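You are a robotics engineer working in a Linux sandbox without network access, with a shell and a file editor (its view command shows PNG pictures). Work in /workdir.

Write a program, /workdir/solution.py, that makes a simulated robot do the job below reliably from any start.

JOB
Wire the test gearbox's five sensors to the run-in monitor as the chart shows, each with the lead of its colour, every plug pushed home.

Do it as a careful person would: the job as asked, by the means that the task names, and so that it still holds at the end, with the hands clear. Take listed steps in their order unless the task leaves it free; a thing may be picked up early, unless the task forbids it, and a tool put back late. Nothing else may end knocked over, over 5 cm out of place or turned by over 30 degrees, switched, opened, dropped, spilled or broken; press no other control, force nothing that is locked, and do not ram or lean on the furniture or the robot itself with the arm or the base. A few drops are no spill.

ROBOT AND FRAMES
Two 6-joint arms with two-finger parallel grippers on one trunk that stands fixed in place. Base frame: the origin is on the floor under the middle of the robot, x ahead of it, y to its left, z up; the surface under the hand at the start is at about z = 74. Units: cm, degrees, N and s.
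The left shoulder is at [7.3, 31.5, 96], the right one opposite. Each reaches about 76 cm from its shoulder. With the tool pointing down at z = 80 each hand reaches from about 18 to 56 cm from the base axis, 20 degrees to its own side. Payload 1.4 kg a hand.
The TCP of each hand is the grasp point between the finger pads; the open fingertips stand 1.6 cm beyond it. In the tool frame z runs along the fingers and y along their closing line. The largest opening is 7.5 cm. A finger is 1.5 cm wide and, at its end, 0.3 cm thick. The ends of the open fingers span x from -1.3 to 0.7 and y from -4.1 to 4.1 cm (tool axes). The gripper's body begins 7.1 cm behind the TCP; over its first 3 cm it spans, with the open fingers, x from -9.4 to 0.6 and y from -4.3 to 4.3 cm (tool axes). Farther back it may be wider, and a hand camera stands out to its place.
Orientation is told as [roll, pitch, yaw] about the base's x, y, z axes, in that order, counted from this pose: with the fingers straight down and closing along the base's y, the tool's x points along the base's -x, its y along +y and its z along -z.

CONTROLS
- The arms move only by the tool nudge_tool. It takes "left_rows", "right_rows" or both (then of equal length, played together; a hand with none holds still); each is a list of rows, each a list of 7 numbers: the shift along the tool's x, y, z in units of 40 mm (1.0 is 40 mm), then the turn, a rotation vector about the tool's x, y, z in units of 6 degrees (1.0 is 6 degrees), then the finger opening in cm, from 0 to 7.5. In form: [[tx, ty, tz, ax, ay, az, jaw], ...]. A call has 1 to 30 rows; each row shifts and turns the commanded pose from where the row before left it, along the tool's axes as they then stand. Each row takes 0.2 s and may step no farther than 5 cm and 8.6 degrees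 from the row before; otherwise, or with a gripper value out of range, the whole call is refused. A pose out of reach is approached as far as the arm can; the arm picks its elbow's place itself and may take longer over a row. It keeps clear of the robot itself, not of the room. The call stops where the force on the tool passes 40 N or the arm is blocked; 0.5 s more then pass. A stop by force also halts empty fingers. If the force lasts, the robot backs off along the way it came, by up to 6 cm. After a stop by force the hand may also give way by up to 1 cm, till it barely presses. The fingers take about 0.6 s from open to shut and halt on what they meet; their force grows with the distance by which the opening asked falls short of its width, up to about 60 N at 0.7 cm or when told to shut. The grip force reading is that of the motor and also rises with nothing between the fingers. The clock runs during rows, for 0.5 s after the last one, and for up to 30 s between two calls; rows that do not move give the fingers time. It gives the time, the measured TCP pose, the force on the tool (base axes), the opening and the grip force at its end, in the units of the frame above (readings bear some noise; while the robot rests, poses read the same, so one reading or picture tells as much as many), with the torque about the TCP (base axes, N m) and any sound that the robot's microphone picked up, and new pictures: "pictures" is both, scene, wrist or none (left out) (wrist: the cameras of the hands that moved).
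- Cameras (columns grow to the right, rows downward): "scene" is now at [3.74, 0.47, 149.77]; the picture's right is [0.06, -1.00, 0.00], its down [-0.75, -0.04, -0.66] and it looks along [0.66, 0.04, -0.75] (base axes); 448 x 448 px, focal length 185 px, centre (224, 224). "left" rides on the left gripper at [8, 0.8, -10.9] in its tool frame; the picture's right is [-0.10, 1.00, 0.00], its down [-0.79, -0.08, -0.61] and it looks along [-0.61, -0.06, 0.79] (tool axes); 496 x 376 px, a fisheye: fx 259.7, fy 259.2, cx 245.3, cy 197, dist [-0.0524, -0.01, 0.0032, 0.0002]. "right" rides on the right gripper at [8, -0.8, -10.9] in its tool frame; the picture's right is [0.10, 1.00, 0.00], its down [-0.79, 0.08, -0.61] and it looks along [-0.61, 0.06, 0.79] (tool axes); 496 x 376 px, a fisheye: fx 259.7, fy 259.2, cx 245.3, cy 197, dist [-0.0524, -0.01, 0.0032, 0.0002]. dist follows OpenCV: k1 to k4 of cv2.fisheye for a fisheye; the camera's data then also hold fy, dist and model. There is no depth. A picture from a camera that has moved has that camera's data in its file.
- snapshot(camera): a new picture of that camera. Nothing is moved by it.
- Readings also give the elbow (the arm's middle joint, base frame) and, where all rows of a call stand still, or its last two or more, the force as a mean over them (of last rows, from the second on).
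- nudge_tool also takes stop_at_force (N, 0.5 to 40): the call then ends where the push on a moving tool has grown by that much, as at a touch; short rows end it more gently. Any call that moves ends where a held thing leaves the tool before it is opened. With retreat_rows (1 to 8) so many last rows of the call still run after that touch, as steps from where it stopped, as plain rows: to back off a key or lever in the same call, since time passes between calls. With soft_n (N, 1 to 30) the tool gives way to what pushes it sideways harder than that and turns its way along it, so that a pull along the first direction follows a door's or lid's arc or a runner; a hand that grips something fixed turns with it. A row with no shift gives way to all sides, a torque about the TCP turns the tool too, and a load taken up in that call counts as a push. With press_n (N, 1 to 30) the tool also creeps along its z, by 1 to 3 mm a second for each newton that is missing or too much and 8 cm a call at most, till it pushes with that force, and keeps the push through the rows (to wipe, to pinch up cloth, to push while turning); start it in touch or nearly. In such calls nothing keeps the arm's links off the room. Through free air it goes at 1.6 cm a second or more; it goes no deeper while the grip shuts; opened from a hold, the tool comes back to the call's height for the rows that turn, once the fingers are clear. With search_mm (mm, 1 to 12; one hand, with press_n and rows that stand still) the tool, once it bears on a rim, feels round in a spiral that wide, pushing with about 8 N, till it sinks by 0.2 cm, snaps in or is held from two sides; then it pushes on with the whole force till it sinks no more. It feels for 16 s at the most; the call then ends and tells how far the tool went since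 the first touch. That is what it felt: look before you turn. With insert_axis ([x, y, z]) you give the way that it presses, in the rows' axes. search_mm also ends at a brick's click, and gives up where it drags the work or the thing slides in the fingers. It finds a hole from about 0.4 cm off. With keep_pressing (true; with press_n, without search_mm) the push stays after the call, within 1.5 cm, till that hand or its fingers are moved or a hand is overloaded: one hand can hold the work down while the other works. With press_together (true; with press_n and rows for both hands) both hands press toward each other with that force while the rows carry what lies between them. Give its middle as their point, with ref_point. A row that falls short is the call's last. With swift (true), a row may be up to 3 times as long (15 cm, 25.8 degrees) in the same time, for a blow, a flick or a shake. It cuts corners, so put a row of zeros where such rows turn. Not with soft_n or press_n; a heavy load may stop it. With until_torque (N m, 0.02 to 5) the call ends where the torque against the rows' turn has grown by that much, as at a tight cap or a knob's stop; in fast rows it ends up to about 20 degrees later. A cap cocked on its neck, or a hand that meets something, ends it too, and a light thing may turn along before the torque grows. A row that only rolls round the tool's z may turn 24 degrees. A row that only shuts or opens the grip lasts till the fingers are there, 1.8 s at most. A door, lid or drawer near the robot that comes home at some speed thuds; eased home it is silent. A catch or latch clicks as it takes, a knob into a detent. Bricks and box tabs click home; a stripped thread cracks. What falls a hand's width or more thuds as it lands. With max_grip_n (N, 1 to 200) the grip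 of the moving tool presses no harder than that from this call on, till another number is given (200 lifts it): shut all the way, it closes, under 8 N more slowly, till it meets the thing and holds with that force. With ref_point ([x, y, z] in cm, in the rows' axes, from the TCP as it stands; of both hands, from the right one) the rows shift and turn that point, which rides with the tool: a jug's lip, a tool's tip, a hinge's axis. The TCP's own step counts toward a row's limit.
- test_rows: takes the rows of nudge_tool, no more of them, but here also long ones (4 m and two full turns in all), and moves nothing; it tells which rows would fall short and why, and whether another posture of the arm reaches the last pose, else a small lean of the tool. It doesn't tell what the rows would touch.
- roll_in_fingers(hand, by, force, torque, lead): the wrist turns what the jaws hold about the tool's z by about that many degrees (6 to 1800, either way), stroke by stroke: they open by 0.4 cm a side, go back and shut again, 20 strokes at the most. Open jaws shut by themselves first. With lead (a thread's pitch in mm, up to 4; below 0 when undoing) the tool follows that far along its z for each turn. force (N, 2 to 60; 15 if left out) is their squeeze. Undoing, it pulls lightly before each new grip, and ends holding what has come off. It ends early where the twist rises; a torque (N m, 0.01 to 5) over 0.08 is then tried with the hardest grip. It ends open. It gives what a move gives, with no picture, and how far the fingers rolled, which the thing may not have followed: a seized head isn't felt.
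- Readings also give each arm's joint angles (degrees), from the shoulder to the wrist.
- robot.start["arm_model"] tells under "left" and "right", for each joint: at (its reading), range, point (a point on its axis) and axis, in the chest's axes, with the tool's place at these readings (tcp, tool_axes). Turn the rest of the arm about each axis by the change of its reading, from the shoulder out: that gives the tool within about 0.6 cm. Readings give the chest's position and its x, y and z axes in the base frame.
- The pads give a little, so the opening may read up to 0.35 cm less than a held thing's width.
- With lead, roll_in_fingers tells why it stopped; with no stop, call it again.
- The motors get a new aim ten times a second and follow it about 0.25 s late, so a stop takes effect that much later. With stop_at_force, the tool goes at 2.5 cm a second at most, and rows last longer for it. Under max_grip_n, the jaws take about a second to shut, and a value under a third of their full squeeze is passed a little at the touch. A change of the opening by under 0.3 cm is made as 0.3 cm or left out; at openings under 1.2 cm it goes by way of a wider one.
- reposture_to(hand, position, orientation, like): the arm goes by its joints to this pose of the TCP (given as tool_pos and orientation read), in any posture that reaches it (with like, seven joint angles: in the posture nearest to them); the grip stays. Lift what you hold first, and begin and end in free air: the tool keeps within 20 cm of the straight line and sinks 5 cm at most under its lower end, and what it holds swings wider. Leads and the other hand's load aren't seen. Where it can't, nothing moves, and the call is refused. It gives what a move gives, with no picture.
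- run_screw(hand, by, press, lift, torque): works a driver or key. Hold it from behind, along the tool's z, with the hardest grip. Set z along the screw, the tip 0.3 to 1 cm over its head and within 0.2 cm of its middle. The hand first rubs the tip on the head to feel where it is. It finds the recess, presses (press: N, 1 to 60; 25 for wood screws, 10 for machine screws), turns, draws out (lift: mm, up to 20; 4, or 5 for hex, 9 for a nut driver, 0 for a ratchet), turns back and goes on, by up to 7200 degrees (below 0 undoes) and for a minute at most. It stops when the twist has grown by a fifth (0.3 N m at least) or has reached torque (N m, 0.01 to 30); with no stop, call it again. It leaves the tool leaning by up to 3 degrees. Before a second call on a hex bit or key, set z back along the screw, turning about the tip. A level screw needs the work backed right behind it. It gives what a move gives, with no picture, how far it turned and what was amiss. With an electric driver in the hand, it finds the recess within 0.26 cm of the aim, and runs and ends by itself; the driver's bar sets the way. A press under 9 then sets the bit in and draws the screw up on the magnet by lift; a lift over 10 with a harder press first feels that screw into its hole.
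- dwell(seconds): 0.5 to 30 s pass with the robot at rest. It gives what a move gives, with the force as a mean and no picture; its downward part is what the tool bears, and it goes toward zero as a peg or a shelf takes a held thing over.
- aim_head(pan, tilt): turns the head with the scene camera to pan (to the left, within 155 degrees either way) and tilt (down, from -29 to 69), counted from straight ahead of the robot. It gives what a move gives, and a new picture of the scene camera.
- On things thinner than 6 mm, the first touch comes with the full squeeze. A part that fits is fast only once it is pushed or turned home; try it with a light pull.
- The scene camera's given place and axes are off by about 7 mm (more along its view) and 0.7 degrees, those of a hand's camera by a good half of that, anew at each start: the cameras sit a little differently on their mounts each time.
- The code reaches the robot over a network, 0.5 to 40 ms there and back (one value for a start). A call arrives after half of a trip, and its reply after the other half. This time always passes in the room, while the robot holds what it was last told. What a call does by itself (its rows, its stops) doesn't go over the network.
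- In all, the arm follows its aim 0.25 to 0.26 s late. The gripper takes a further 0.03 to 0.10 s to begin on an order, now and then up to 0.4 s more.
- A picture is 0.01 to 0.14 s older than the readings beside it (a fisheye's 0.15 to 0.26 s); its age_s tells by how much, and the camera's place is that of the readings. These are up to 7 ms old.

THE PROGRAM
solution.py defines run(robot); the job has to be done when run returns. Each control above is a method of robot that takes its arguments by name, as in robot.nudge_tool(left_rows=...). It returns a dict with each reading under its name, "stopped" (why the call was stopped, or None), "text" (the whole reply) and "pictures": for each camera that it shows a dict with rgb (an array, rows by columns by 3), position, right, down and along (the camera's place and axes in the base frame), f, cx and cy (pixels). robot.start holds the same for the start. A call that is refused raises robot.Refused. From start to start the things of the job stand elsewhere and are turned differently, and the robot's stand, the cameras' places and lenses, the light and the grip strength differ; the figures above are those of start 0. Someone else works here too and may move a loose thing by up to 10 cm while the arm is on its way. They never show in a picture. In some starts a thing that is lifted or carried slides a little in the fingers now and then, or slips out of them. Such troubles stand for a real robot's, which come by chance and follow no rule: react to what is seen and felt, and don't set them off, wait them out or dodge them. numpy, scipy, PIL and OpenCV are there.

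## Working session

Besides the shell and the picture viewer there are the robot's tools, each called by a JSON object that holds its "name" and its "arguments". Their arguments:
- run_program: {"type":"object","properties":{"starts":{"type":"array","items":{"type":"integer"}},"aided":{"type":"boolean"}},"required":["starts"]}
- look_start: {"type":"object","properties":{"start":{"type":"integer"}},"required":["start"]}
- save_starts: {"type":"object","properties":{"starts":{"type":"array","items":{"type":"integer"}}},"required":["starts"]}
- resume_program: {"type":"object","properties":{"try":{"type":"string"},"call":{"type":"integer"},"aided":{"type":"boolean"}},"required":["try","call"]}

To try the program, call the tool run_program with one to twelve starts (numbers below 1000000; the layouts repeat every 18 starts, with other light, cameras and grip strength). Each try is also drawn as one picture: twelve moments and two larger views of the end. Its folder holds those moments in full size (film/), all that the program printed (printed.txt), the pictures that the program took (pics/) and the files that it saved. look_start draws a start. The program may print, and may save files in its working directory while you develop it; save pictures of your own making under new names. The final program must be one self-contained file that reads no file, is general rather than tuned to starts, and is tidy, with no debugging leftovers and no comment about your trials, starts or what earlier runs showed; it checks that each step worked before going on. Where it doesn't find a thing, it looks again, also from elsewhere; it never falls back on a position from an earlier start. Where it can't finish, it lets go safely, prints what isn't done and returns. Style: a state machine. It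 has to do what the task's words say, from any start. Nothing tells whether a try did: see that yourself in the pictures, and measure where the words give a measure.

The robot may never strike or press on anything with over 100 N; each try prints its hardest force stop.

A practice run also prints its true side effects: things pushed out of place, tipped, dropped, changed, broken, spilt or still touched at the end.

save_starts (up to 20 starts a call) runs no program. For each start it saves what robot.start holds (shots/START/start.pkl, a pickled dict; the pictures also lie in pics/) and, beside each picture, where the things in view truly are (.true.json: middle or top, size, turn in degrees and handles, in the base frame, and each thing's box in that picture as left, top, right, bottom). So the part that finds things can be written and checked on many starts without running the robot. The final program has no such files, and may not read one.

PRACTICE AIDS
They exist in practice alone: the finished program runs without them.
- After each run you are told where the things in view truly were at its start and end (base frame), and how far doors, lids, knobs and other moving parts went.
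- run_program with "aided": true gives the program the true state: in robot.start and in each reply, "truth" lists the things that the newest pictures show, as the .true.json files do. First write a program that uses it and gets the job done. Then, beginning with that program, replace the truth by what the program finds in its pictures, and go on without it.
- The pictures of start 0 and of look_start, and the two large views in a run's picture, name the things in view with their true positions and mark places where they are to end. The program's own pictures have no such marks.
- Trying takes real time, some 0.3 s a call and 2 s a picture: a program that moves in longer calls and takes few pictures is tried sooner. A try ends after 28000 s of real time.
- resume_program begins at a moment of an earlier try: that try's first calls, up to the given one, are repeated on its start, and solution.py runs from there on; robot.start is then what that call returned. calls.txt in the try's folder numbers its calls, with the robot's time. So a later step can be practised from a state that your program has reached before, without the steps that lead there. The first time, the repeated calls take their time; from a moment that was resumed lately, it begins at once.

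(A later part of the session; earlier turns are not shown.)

{"name": "run_program", "arguments": {"starts": [228,229,230,231,232,233,234,235,236,237,244,245], "aided": false}}

```text
start 228: the program ran to its end; ended at 1420 s after 617 calls; force stops 1, the hardest at 40 N; side effects: none; picture: runs/054_start228/film.png
truly, at the start (base frame, cm): yellow lead middle [64.2, -44.1, 74.3]; yellow plug middle [50.4, -32.5, 74.7], turned -123.0 degrees; yellow plug middle [47.8, -36.5, 74.7], turned -123.0 degrees; red lead middle [55.0, 44.0, 74.3]; red plug middle [38.3, 50.6, 74.7], turned -104.0 degrees; red plug middle [37.1, 45.9, 74.7], turned -104.0 degrees; blue lead middle [55.7, -35.1, 74.6]; blue plug middle [39.1, -40.8, 74.7], turned -66.0 degrees; blue plug middle [41.1, -45.2, 74.7], turned -66.0 degrees; green lead middle [49.5, 35.0, 74.4]; green plug middle [39.8, 28.4, 74.7], turned -106.0 degrees; green plug middle [38.4, 23.8, 74.7], turned -106.0 degrees; white lead middle [53.3, 57.3, 74.3]; white plug middle [35.6, 61.0, 74.7], turned -94.0 degrees; white plug middle [35.3, 56.3, 74.7], turned -94.0 degrees
truly, at the end (base frame, cm): yellow lead middle [37.3, 6.1, 76.4]; yellow plug middle [48.0, -13.4, 79.0], turned -90.0 degrees; yellow plug middle [48.0, 27.8, 79.0], turned -90.0 degrees; red lead middle [32.6, 7.4, 76.1]; red plug middle [48.0, -8.2, 79.0], turned -90.0 degrees; red plug middle [48.0, 22.6, 79.0], turned 90.0 degrees; blue lead middle [33.2, -1.8, 76.6]; blue plug middle [48.0, 17.2, 79.0], turned 90.0 degrees; blue plug middle [48.0, -18.6, 79.0], turned -90.0 degrees; green lead middle [44.0, 8.8, 78.4]; green plug middle [48.0, -3.0, 79.0], turned -90.0 degrees; green plug middle [48.0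, 11.6, 79.0], turned -90.0 degrees; white lead middle [34.9, -8.9, 76.5]; white plug middle [47.9, 6.0, 79.0], turned 115.0 degrees; white plug middle [48.0, -23.8, 79.0], turned -90.0 degrees
green, take_plug: the fingers did not shut on the plug alone
green, take_plug: the fingers did not shut on the plug alone
green, take_plug: the plug cannot be gripped as it lies
white, push: stopped in row 24 (left hand): the force on the tool passed its limit at 40 N (the readings are from after the stop); the commanded pose is now the measured one
All five leads are wired as the chart shows.

start 229: the program ran to its end; ended at 1276 s after 552 calls; force stops 1, the hardest at 40 N; side effects: none; picture: runs/054_start229/film.png
truly, at the start (base frame, cm): yellow lead middle [54.0, -37.7, 74.3]; yellow plug middle [36.3, -34.0, 74.7], turned -94.0 degrees; yellow plug middle [36.0, -38.8, 74.7], turned -94.0 degrees; red lead middle [62.9, 47.8, 74.3]; red plug middle [45.3, 51.7, 74.7], turned -95.0 degrees; red plug middle [44.9, 46.9, 74.7], turned -95.0 degrees; blue lead middle [55.8, -47.5, 74.3]; blue plug middle [37.7, -47.5, 74.7], turned -82.0 degrees; blue plug middle [38.4, -52.3, 74.7], turned -82.0 degrees; green lead middle [61.9, 37.4, 74.3]; green plug middle [44.4, 40.1, 74.7], turned -98.0 degrees; green plug middle [43.7, 35.3, 74.7], turned -98.0 degrees; white lead middle [52.3, 55.4, 74.3]; white plug middle [34.4, 58.2, 74.7], turned -91.0 degrees; white plug middle [34.3, 53.4, 74.7], turned -91.0 degrees
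truly, at the end (base frame, cm): yellow lead middle [34.5, 7.0, 76.2]; yellow plug middle [48.0, -13.4, 79.0], turned 90.0 degrees; yellow plug middle [48.0, 27.8, 79.0], turned 50.0 degrees; red lead middle [32.6, 6.9, 76.0]; red plug middle [48.0, 22.6, 79.0], turned -111.0 degrees; red plug middle [48.0, -8.2, 79.0], turned 44.0 degrees; blue lead middle [34.2, -1.4, 76.8]; blue plug middle [48.0, -18.6, 79.0], turned 90.0 degrees; blue plug middle [48.0, 17.2, 79.0], turned -90.0 degrees; green lead middle [30.9, 4.3, 75.4]; green plug middle [48.0, 11.6, 79.0], turned -90.0 degrees; green plug middle [48.0, -3.0, 79.0], turned -104.0 degrees; white lead middle [36.7, -8.0, 77.1]; white plug middle [48.0, 6.0, 79.0], turned -90.0 degrees; white plug middle [48.0, -23.8, 79.0], turned 90.0 degrees
white, push: stopped in row 24 (left hand): the force on the tool passed its limit at 40 N (the readings are from after the stop); the commanded pose is now the measured one
red, lay_out: the plug slipped out
red, take_plug: the fingers did not shut on the plug alone
All five leads are wired as the chart shows.

start 230: the program ran to its end; ended at 1160 s after 493 calls; force stops 1, the hardest at 40 N; side effects: none; picture: runs/054_start230/film.png
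truly, at the start (base frame, cm): yellow lead middle [54.5, -38.2, 74.3]; yellow plug middle [38.2, -30.6, 74.7], turned -107.0 degrees; yellow plug middle [36.7, -35.2, 74.7], turned -107.0 degrees; red lead middle [64.6, 36.4, 74.3]; red plug middle [50.5, 47.6, 74.7], turned -121.0 degrees; red plug middle [48.0, 43.5, 74.7], turned -121.0 degrees; blue lead middle [62.8, -38.6, 74.3]; blue plug middle [46.9, -43.7, 74.7], turned -69.0 degrees; blue plug middle [48.7, -48.2, 74.7], turned -69.0 degrees; green lead middle [55.5, 35.3, 75.1]; green plug middle [40.5, 31.2, 74.7], turned -95.0 degrees; green plug middle [40.1, 26.4, 74.7], turned -95.0 degrees; white lead middle [51.2, 47.3, 74.3]; white plug middle [35.8, 56.7, 74.7], turned -114.0 degrees; white plug middle [33.9, 52.3, 74.7], turned -114.0 degrees
truly, at the end (base frame, cm): yellow lead middle [34.8, 7.8, 76.7]; yellow plug middle [48.0, -13.4, 79.0], turned 90.0 degrees; yellow plug middle [48.0, 27.8, 79.0], turned 90.0 degrees; red lead middle [32.2, 7.6, 77.0]; red plug middle [48.0, -8.2, 79.0], turned -90.0 degrees; red plug middle [48.0, 22.6, 79.0], turned 91.0 degrees; blue lead middle [37.1, -2.2, 78.1]; blue plug middle [48.0, 17.2, 79.0], turned 90.0 degrees; blue plug middle [48.0, -18.6, 79.0], turned -90.0 degrees; green lead middle [32.4, 0.4, 76.6]; green plug middle [48.0, -3.0, 79.0], turned -90.0 degrees; green plug middle [48.0, 11.6, 79.0], turned 90.0 degrees; white lead middle [35.1, -7.8, 78.3]; white plug middle [48.0, 6.0, 79.0], turned 90.0 degrees; white plug middle [47.9, -23.8, 79.0], turned 90.0 degrees
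white, push: stopped in row 24 (left hand): the force on the tool passed its limit at 40 N (the readings are from after the stop); the commanded pose is now the measured one
All five leads are wired as the chart shows.

start 231: the program ran to its end; ended at 1495 s after 628 calls; force stops 0; side effects: none; picture: runs/054_start231/film.png
truly, at the start (base frame, cm): yellow lead middle [52.2, -40.6, 74.3]; yellow plug middle [37.3, -30.4, 74.7], turned -117.0 degrees; yellow plug middle [35.2, -34.6, 74.7], turned -117.0 degrees; red lead middle [61.7, 34.3, 74.3]; red plug middle [44.0, 37.6, 74.7], turned -93.0 degrees; red plug middle [43.8, 32.8, 74.7], turned -93.0 degrees; blue lead middle [54.4, -39.0, 74.5]; blue plug middle [36.7, -41.8, 74.7], turned -71.0 degrees; blue plug middle [38.3, -46.4, 74.7], turned -71.0 degrees; green lead middle [52.1, 35.6, 74.8]; green plug middle [36.5, 28.0, 74.7], turned -63.0 degrees; green plug middle [38.7, 23.7, 74.7], turned -63.0 degrees; white lead middle [52.5, 45.6, 74.3]; white plug middle [34.7, 48.4, 74.7], turned -91.0 degrees; white plug middle [34.6, 43.6, 74.7], turned -91.0 degrees
truly, at the end (base frame, cm): yellow lead middle [34.6, 2.1, 76.0]; yellow plug middle [48.0, -18.4, 79.0], turned 90.0 degrees; yellow plug middle [48.0, 22.8, 79.0], turned 90.0 degrees; red lead middle [32.2, 2.2, 76.5]; red plug middle [48.0, 17.6, 79.0], turned -90.0 degrees; red plug middle [48.0, -13.2, 79.0], turned -107.0 degrees; blue lead middle [33.1, -6.4, 76.8]; blue plug middle [48.0, 12.2, 79.0], turned 90.0 degrees; blue plug middle [48.0, -23.6, 79.0], turned -90.0 degrees; green lead middle [32.2, -0.5, 75.1]; green plug middle [48.0, 6.6, 79.0], turned -90.0 degrees; green plug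 middle [48.0, -8.0, 79.0], turned 66.0 degrees; white lead middle [32.6, -13.4, 76.7]; white plug middle [48.0, 1.0, 79.0], turned -52.0 degrees; white plug middle [48.0, -28.8, 79.0], turned -90.0 degrees
white, take_plug: the plug does not lie as it was seen
white, take_plug: the plug does not lie as it was seen
All five leads are wired as the chart shows.

start 232: the program ran to its end; ended at 1167 s after 488 calls; force stops 0; side effects: none; picture: runs/054_start232/film.png
truly, at the start (base frame, cm): yellow lead middle [57.2, -27.0, 74.3]; yellow plug middle [39.1, -26.7, 74.7], turned -78.0 degrees; yellow plug middle [40.1, -31.4, 74.7], turned -78.0 degrees; red lead middle [57.2, 60.6, 74.3]; red plug middle [40.9, 52.8, 74.7], turned -57.0 degrees; red plug middle [43.5, 48.8, 74.7], turned -57.0 degrees; blue lead middle [59.7, -35.7, 74.3]; blue plug middle [41.7, -35.5, 74.7], turned -83.0 degrees; blue plug middle [42.3, -40.3, 74.7], turned -83.0 degrees; green lead middle [48.7, 38.8, 74.3]; green plug middle [38.7, 32.8, 74.7], turned -108.0 degrees; green plug middle [37.2, 28.3, 74.7], turned -108.0 degrees; white lead middle [50.8, 58.3, 74.7]; white plug middle [33.6, 60.9, 74.7], turned -98.0 degrees; white plug middle [32.9, 56.1, 74.7], turned -98.0 degrees
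truly, at the end (base frame, cm): yellow lead middle [34.6, 12.0, 76.1]; yellow plug middle [48.0, 32.8, 79.0], turned 90.0 degrees; yellow plug middle [48.0, -8.4, 79.0], turned 7.0 degrees; red lead middle [34.4, 14.2, 78.8]; red plug middle [48.0, -3.2, 79.0], turned -100.0 degrees; red plug middle [48.0, 27.6, 79.0], turned 80.0 degrees; blue lead middle [35.9, 4.5, 76.6]; blue plug middle [48.0, -13.6, 79.0], turned -90.0 degrees; blue plug middle [48.0, 22.2, 79.0], turned -90.0 degrees; green lead middle [32.8, 14.4, 75.7]; green plug middle [48.0, 16.6, 79.0], turned -90.0 degrees; green plug middle [48.0, 2.0, 79.0], turned -90.0 degrees; white lead middle [34.9, -3.9, 77.5]; white plug middle [48.0, 11.0, 79.0], turned 85.0 degrees; white plug middle [48.0, -18.8, 79.0], turned 90.0 degrees
All five leads are wired as the chart shows.

start 233: the program ran to its end; ended at 1227 s after 520 calls; force stops 1, the hardest at 40 N; side effects: none; picture: runs/054_start233/film.png
truly, at the start (base frame, cm): yellow lead middle [58.2, -33.1, 74.3]; yellow plug middle [41.2, -34.0, 74.7], turned -40.0 degrees; yellow plug middle [44.5, -35.1, 74.7], turned -47.0 degrees; red lead middle [51.5, 43.3, 74.4]; red plug middle [34.0, 49.6, 74.7], turned -101.0 degrees; red plug middle [34.1, 44.7, 74.7], turned -103.0 degrees; blue lead middle [56.5, -46.3, 74.3]; blue plug middle [38.5, -47.8, 74.7], turned -78.0 degrees; blue plug middle [39.5, -52.5, 74.7], turned -78.0 degrees; green lead middle [52.4, 43.3, 74.4]; green plug middle [36.2, 34.1, 74.7], turned -62.0 degrees; green plug middle [40.0, 31.4, 74.7], turned -54.0 degrees; white lead middle [62.4, 54.2, 74.4]; white plug middle [44.6, 58.1, 74.7], turned -94.0 degrees; white plug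 middle [44.6, 53.2, 74.7], turned -99.0 degrees
truly, at the end (base frame, cm): yellow lead middle [37.1, 9.3, 75.7]; yellow plug middle [48.0, 27.8, 79.0], turned 90.0 degrees; yellow plug middle [48.0, -13.4, 79.0], turned -90.0 degrees; red lead middle [32.4, 7.7, 76.6]; red plug middle [48.0, 22.6, 79.0], turned -90.0 degrees; red plug middle [48.0, -8.2, 79.0], turned 90.0 degrees; blue lead middle [35.3, -0.7, 77.1]; blue plug middle [48.0, -18.6, 79.0], turned -90.0 degrees; blue plug middle [48.0, 17.2, 79.0], turned -90.0 degrees; green lead middle [32.2, 3.4, 75.4]; green plug middle [48.0, 11.6, 79.0], turned -90.0 degrees; green plug middle [48.0, -3.0, 79.0], turned 90.0 degrees; white lead middle [34.8, -9.0, 76.6]; white plug middle [48.0, 6.0, 79.0], turned -90.0 degrees; white plug middle [48.0, -23.8, 79.0], turned 90.0 degrees
yellow, push: stopped in row 14 (left hand): the arm was blocked; the commanded pose is now the measured one
white, push: stopped in row 24 (left hand): the force on the tool passed its limit at 40 N (the readings are from after the stop); the commanded pose is now the measured one
All five leads are wired as the chart shows.

start 234: the program ran to its end; ended at 1512 s after 619 calls; force stops 1, the hardest at 40 N; side effects: none; picture: runs/054_start234/film.png
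truly, at the start (base frame, cm): yellow lead middle [55.6, -32.2, 74.3]; yellow plug middle [37.6, -28.8, 74.7], turned -81.0 degrees; yellow plug middle [38.4, -33.5, 74.7], turned -81.0 degrees; red lead middle [65.4, 47.9, 74.3]; red plug middle [47.8, 51.6, 74.7], turned -94.0 degrees; red plug middle [47.4, 46.8, 74.7], turned -94.0 degrees; blue lead middle [52.2, -49.5, 74.3]; blue plug middle [35.9, -41.8, 74.7], turned -108.0 degrees; blue plug middle [34.4, -46.4, 74.7], turned -108.0 degrees; green lead middle [52.2, 36.1, 74.3]; green plug middle [35.5, 40.1, 74.7], turned -109.0 degrees; green plug middle [33.9, 35.6, 74.7], turned -109.0 degrees; white lead middle [54.3, 56.7, 74.3]; white plug middle [36.5, 59.9, 74.7], turned -92.0 degrees; white plug middle [36.3, 55.1, 74.7], turned -92.0 degrees
truly, at the end (base frame, cm): yellow lead middle [39.4, 6.0, 76.2]; yellow plug middle [48.0, -13.4, 79.0], turned -117.0 degrees; yellow plug middle [48.0, 27.8, 79.0], turned -90.0 degrees; red lead middle [32.4, 6.9, 76.6]; red plug middle [48.0, -8.2, 79.0], turned -90.0 degrees; red plug middle [48.0, 22.6, 79.0], turned 90.0 degrees; blue lead middle [33.4, -0.9, 76.3]; blue plug middle [48.0, 17.2, 79.0], turned 90.0 degrees; blue plug middle [48.0, -18.6, 79.0], turned -90.0 degrees; green lead middle [31.0, 5.0, 76.0]; green plug middle [48.0, 11.6, 79.0], turned -90.0 degrees; green plug middle [48.0, -3.0, 79.0], turned 90.0 degrees; white lead middle [34.5, -9.1, 76.5]; white plug middle [48.0, -23.8, 79.0], turned -90.0 degrees; white plug middle [48.0, 6.0, 79.0], turned 90.0 degrees
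white, aim: the pin does not find its hole
white, push: stopped in row 17 (left hand): the force on the tool passed its limit at 40 N (the readings are from after the stop); the commanded pose is now the measured one
All five leads are wired as the chart shows.

start 235: the program ran to its end; ended at 1150 s after 484 calls; force stops 1, the hardest at 40 N; side effects: none; picture: runs/054_start235/film.png
truly, at the start (base frame, cm): yellow lead middle [53.6, -40.5, 74.4]; yellow plug middle [38.2, -31.1, 74.7], turned -113.0 degrees; yellow plug middle [36.2, -35.6, 74.7], turned -110.0 degrees; red lead middle [59.6, 42.7, 74.4]; red plug middle [42.9, 50.0, 74.7], turned -108.0 degrees; red plug middle [42.0, 45.3, 74.7], turned -106.0 degrees; blue lead middle [65.0, -46.9, 74.3]; blue plug middle [47.2, -47.5, 74.7], turned -89.0 degrees; blue plug middle [47.6, -51.4, 74.7], turned -81.0 degrees; green lead middle [57.9, 34.9, 75.2]; green plug middle [42.4, 33.5, 74.7], turned -102.0 degrees; green plug middle [41.4, 28.8, 74.7], turned -103.0 degrees; white lead middle [51.8, 47.1, 74.3]; white plug middle [35.2, 54.1, 74.7], turned -105.0 degrees; white plug middle [33.9, 49.5, 74.7], turned -105.0 degrees
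truly, at the end (base frame, cm): yellow lead middle [35.2, 7.8, 76.4]; yellow plug middle [48.0, -13.4, 79.0], turned 90.0 degrees; yellow plug middle [48.0, 27.8, 79.0], turned 90.0 degrees; red lead middle [32.8, 8.2, 76.1]; red plug middle [48.0, 22.6, 79.0], turned -90.0 degrees; red plug middle [48.0, -8.2, 79.0], turned 90.0 degrees; blue lead middle [34.7, -3.3, 78.2]; blue plug middle [48.0, -18.6, 79.0], turned 161.0 degrees; blue plug middle [48.0, 17.2, 79.0], turned 88.0 degrees; green lead middle [35.8, 0.7, 76.3]; green plug middle [48.0, -3.0, 79.0], turned -90.0 degrees; green plug middle [48.0, 11.6, 79.0], turned 90.0 degrees; white lead middle [34.3, -7.9, 76.2]; white plug middle [48.0, 6.0, 79.0], turned 90.0 degrees; white plug middle [48.0, -23.8, 79.0], turned 90.0 degrees
red, push: stopped in row 20 (left hand): the arm was blocked; the commanded pose is now the measured one
white, push: stopped in row 23 (left hand): the force on the tool passed its limit at 40 N (the readings are from after the stop); the commanded pose is now the measured one
All five leads are wired as the chart shows.

start 236: the program ran to its end; ended at 1400 s after 588 calls; force stops 1, the hardest at 40 N; side effects: none; picture: runs/054_start236/film.png
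truly, at the start (base frame, cm): yellow lead middle [47.7, -24.0, 80.4]; yellow plug middle [34.7, -20.5, 74.7], turned -89.0 degrees; yellow plug middle [34.8, -25.3, 74.7], turned -89.0 degrees; red lead middle [67.6, 47.7, 74.3]; red plug middle [51.0, 52.1, 74.8], turned -101.0 degrees; red plug middle [50.1, 47.4, 74.7], turned -101.0 degrees; blue lead middle [58.4, -34.7, 74.3]; blue plug middle [41.6, -41.3, 74.7], turned -61.0 degrees; blue plug middle [44.0, -45.5, 74.7], turned -61.0 degrees; green lead middle [53.7, 35.9, 74.3]; green plug middle [43.6, 30.8, 74.7], turned -113.0 degrees; green plug middle [41.7, 26.4, 74.7], turned -113.0 degrees; white lead middle [53.2, 54.2, 74.3]; white plug middle [38.3, 57.3, 74.7], turned -125.0 degrees; white plug middle [35.6, 53.4, 74.7], turned -125.0 degrees
truly, at the end (base frame, cm): yellow lead middle [36.2, 7.8, 76.3]; yellow plug middle [48.0, 27.8, 79.0], turned 9.0 degrees; yellow plug middle [48.0, -13.4, 79.0], turned 90.0 degrees; red lead middle [32.3, 7.7, 75.6]; red plug middle [48.0, 22.6, 79.0], turned -90.0 degrees; red plug middle [48.0, -8.2, 79.0], turned -140.0 degrees; blue lead middle [35.7, -1.3, 76.9]; blue plug middle [48.0, 17.2, 79.0], turned -89.0 degrees; blue plug middle [48.0, -18.6, 79.0], turned -91.0 degrees; green lead middle [43.4, 11.2, 75.4]; green plug middle [48.0, -3.0, 79.0], turned -90.0 degrees; green plug middle [48.0, 11.6, 79.0], turned -129.0 degrees; white lead middle [38.5, -8.3, 76.9]; white plug middle [48.0, -23.8, 79.0], turned -90.0 degrees; white plug middle [48.0, 6.0, 79.0], turned 90.0 degrees
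green, take_plug: the plug cannot be gripped as it lies
green, aim: the pin does not find its hole
white, push: stopped in row 10 (left hand): the force on the tool passed its limit at 40 N (the readings are from after the stop); the commanded pose is now the measured one
All five leads are wired as the chart shows.

start 237: the program ran to its end; ended at 1332 s after 550 calls; force stops 0; side effects: none; picture: runs/054_start237/film.png
truly, at the start (base frame, cm): yellow lead middle [49.0, -31.2, 80.9]; yellow plug middle [35.9, -34.3, 74.7], turned -66.0 degrees; yellow plug middle [37.8, -38.7, 74.7], turned -66.0 degrees; red lead middle [53.1, 35.0, 74.4]; red plug middle [38.1, 44.3, 74.7], turned -115.0 degrees; red plug middle [35.4, 40.1, 74.7], turned -111.0 degrees; blue lead middle [56.3, -44.3, 74.3]; blue plug middle [38.6, -47.8, 74.7], turned -71.0 degrees; blue plug middle [40.1, -52.4, 74.7], turned -71.0 degrees; green lead middle [64.4, 36.9, 74.4]; green plug middle [46.4, 36.9, 74.8], turned -88.0 degrees; green plug middle [47.0, 32.2, 74.7], turned -86.0 degrees; white lead middle [64.8, 44.0, 74.4]; white plug middle [49.7, 52.5, 74.7], turned -110.0 degrees; white plug middle [46.6, 48.4, 74.7], turned -110.0 degrees
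truly, at the end (base frame, cm): yellow lead middle [38.5, 2.5, 76.8]; yellow plug middle [48.0, 22.8, 79.0], turned 91.0 degrees; yellow plug middle [48.0, -18.4, 79.0], turned 90.0 degrees; red lead middle [32.4, 2.4, 75.9]; red plug middle [48.0, 17.6, 79.0], turned -90.0 degrees; red plug middle [48.0, -13.2, 79.0], turned 90.0 degrees; blue lead middle [33.0, -5.4, 76.3]; blue plug middle [48.0, 12.2, 79.0], turned -54.0 degrees; blue plug middle [48.0, -23.6, 79.0], turned -90.0 degrees; green lead middle [31.0, -0.2, 75.3]; green plug middle [48.0, 6.6, 79.0], turned -90.0 degrees; green plug middle [48.0, -8.0, 79.0], turned -90.0 degrees; white lead middle [32.5, -13.8, 75.6]; white plug middle [48.0, 1.0, 79.0], turned -90.0 degrees; white plug middle [48.0, -28.8, 79.0], turned -85.0 degrees
white, take_plug: the plug does not lie as it was seen
All five leads are wired as the chart shows.

start 244: the program ran to its end; ended at 1199 s after 502 calls; force stops 0; side effects: none; picture: runs/054_start244/film.png
truly, at the start (base frame, cm): yellow lead middle [58.0, -28.0, 74.7]; yellow plug middle [42.4, -22.8, 74.7], turned -77.0 degrees; yellow plug middle [43.5, -27.5, 74.7], turned -77.0 degrees; red lead middle [63.1, 52.7, 74.4]; red plug middle [45.3, 55.9, 74.7], turned -98.0 degrees; red plug middle [45.3, 51.0, 74.7], turned -91.0 degrees; blue lead middle [57.9, -33.3, 74.5]; blue plug middle [41.3, -40.3, 74.7], turned -59.0 degrees; blue plug middle [43.7, -44.4, 74.7], turned -60.0 degrees; green lead middle [56.0, 42.2, 74.3]; green plug middle [41.2, 38.5, 74.7], turned -96.0 degrees; green plug middle [41.7, 33.1, 74.7], turned -92.0 degrees; white lead middle [54.3, 55.9, 74.3]; white plug middle [36.6, 59.8, 74.7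], turned -94.0 degrees; white plug middle [36.4, 54.9, 74.7], turned -94.0 degrees
truly, at the end (base frame, cm): yellow lead middle [37.1, 13.9, 76.5]; yellow plug middle [48.0, -8.4, 79.0], turned 90.0 degrees; yellow plug middle [48.0, 32.8, 79.0], turned 90.0 degrees; red lead middle [34.4, 13.3, 76.5]; red plug middle [48.0, -3.2, 79.0], turned -90.0 degrees; red plug middle [48.0, 27.6, 79.0], turned -90.0 degrees; blue lead middle [33.3, 5.2, 76.2]; blue plug middle [48.0, 22.2, 79.0], turned -90.0 degrees; blue plug middle [48.0, -13.6, 79.0], turned -48.0 degrees; green lead middle [33.5, 6.6, 76.1]; green plug middle [48.0, 16.6, 79.0], turned -90.0 degrees; green plug middle [48.0, 2.0, 79.0], turned 90.0 degrees; white lead middle [35.0, -3.8, 77.2]; white plug middle [48.0, 11.0, 79.0], turned -90.0 degrees; white plug middle [48.0, -18.8, 79.0], turned -92.0 degrees
All five leads are wired as the chart shows.

start 245: the program ran to its end; ended at 1291 s after 557 calls; force stops 2, the hardest at 40 N; side effects: none; picture: runs/054_start245/film.png
truly, at the start (base frame, cm): yellow lead middle [56.5, -35.5, 74.3]; yellow plug middle [38.5, -33.7, 74.7], turned -88.0 degrees; yellow plug middle [38.7, -38.5, 74.7], turned -88.0 degrees; red lead middle [50.9, 46.9, 74.3]; red plug middle [33.7, 51.1, 74.7], turned -96.0 degrees; red plug middle [32.6, 46.3, 74.7], turned -95.0 degrees; blue lead middle [56.7, -52.9, 74.3]; blue plug middle [40.6, -44.8, 74.7], turned -109.0 degrees; blue plug middle [39.1, -49.3, 74.7], turned -109.0 degrees; green lead middle [51.2, 36.2, 74.3]; green plug middle [33.6, 36.0, 74.7], turned -90.0 degrees; green plug middle [33.6, 31.2, 74.7], turned -90.0 degrees; white lead middle [65.1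, 50.1, 74.3]; white plug middle [48.3, 57.7, 74.7], turned -109.0 degrees; white plug middle [48.2, 54.4, 74.7], turned -109.0 degrees
truly, at the end (base frame, cm): yellow lead middle [35.4, 8.6, 76.9]; yellow plug middle [48.0, -13.4, 79.0], turned 90.0 degrees; yellow plug middle [48.0, 27.8, 79.0], turned -63.0 degrees; red lead middle [32.4, 6.8, 76.0]; red plug middle [48.0, 22.6, 79.0], turned -90.0 degrees; red plug middle [48.0, -8.2, 79.0], turned -90.0 degrees; blue lead middle [36.1, -0.8, 77.6]; blue plug middle [48.0, -18.6, 79.0], turned 90.0 degrees; blue plug middle [48.0, 17.2, 79.0], turned 90.0 degrees; green lead middle [31.2, 5.9, 75.0]; green plug middle [48.0, 11.6, 79.0], turned -90.0 degrees; green plug middle [48.0, -3.0, 79.0], turned -90.0 degrees; white lead middle [36.7, -8.1, 78.3]; white plug middle [48.0, 6.0, 79.0], turned -90.0 degrees; white plug middle [48.0, -23.8, 79.0], turned 90.0 degrees
yellow, lay_out: the plug slipped out
yellow, push: stopped in row 25 (left hand): the force on the tool passed its limit at 40 N (the readings are from after the stop); the commanded pose is now the measured one
white, push: stopped in row 23 (left hand): the force on the tool passed its limit at 40 N (the readings are from after the stop); the commanded pose is now the measured one
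All five leads are wired as the chart shows.
```

View /workdir/runs/054_start229/film.png

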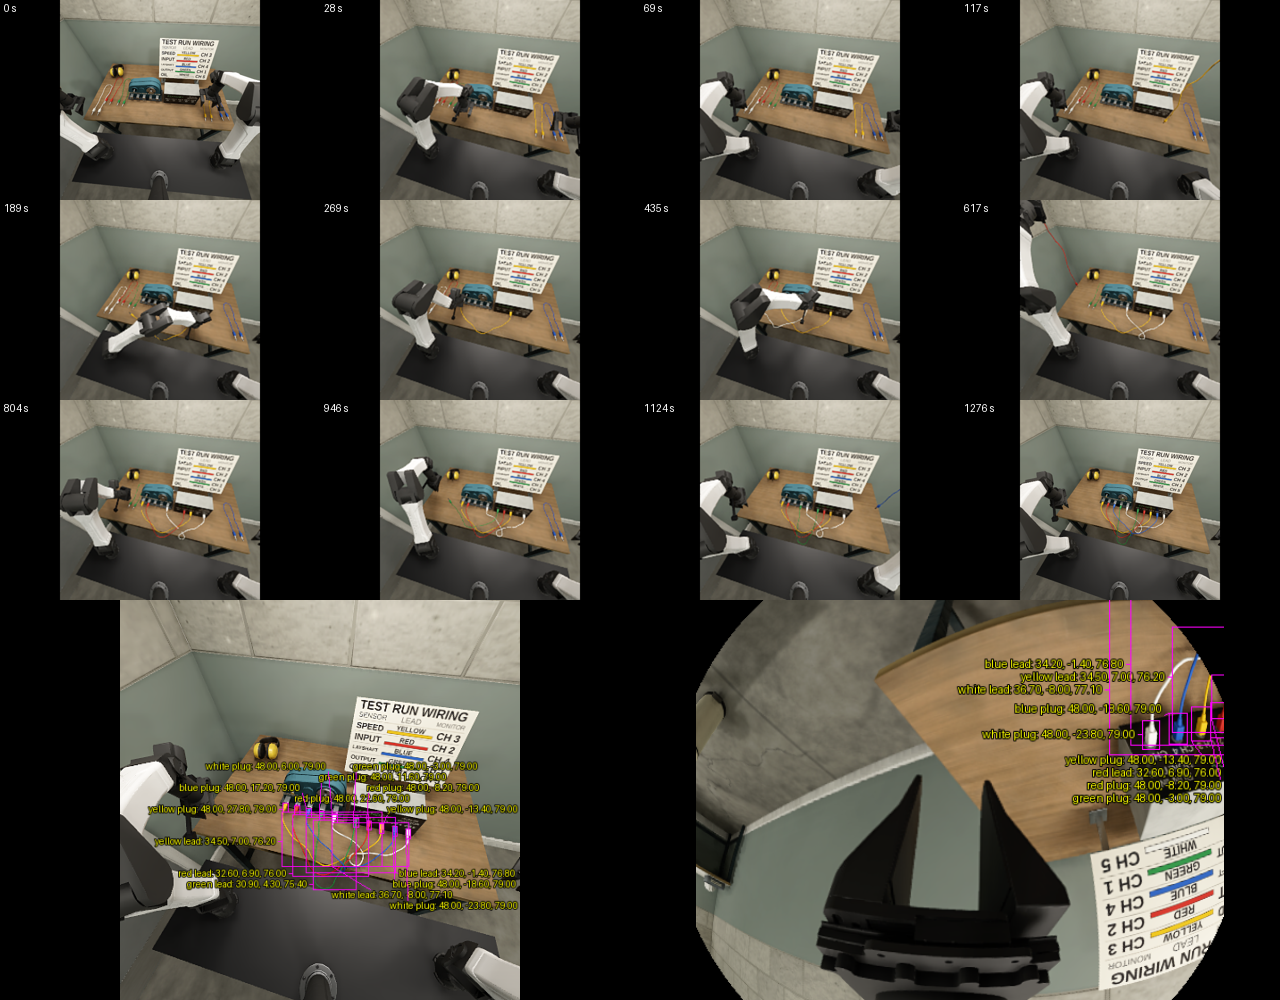

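```bash
cd /workdir; cmp solution.py runs/054_start229/solution.py && echo "same file as tested"; grep -c "" solution.py; grep -n "open(\|pickle\|truth\|self\.log\|sys\.path" solution.py; for p in "slipped out" "take_plug:" "does not find its hole" "passed its limit" "was blocked"; do echo "$p: $(grep -l "$p" runs/054_*/printed.txt | wc -l) tries, $(cat runs/054_*/printed.txt | grep -c "$p") times"; done
```

```text
same file as tested
2039
slipped out: 2 tries, 2 times
take_plug:: 5 tries, 8 times
does not find its hole: 2 tries, 2 times
passed its limit: 8 tries, 9 times
was blocked: 2 tries, 2 times
```

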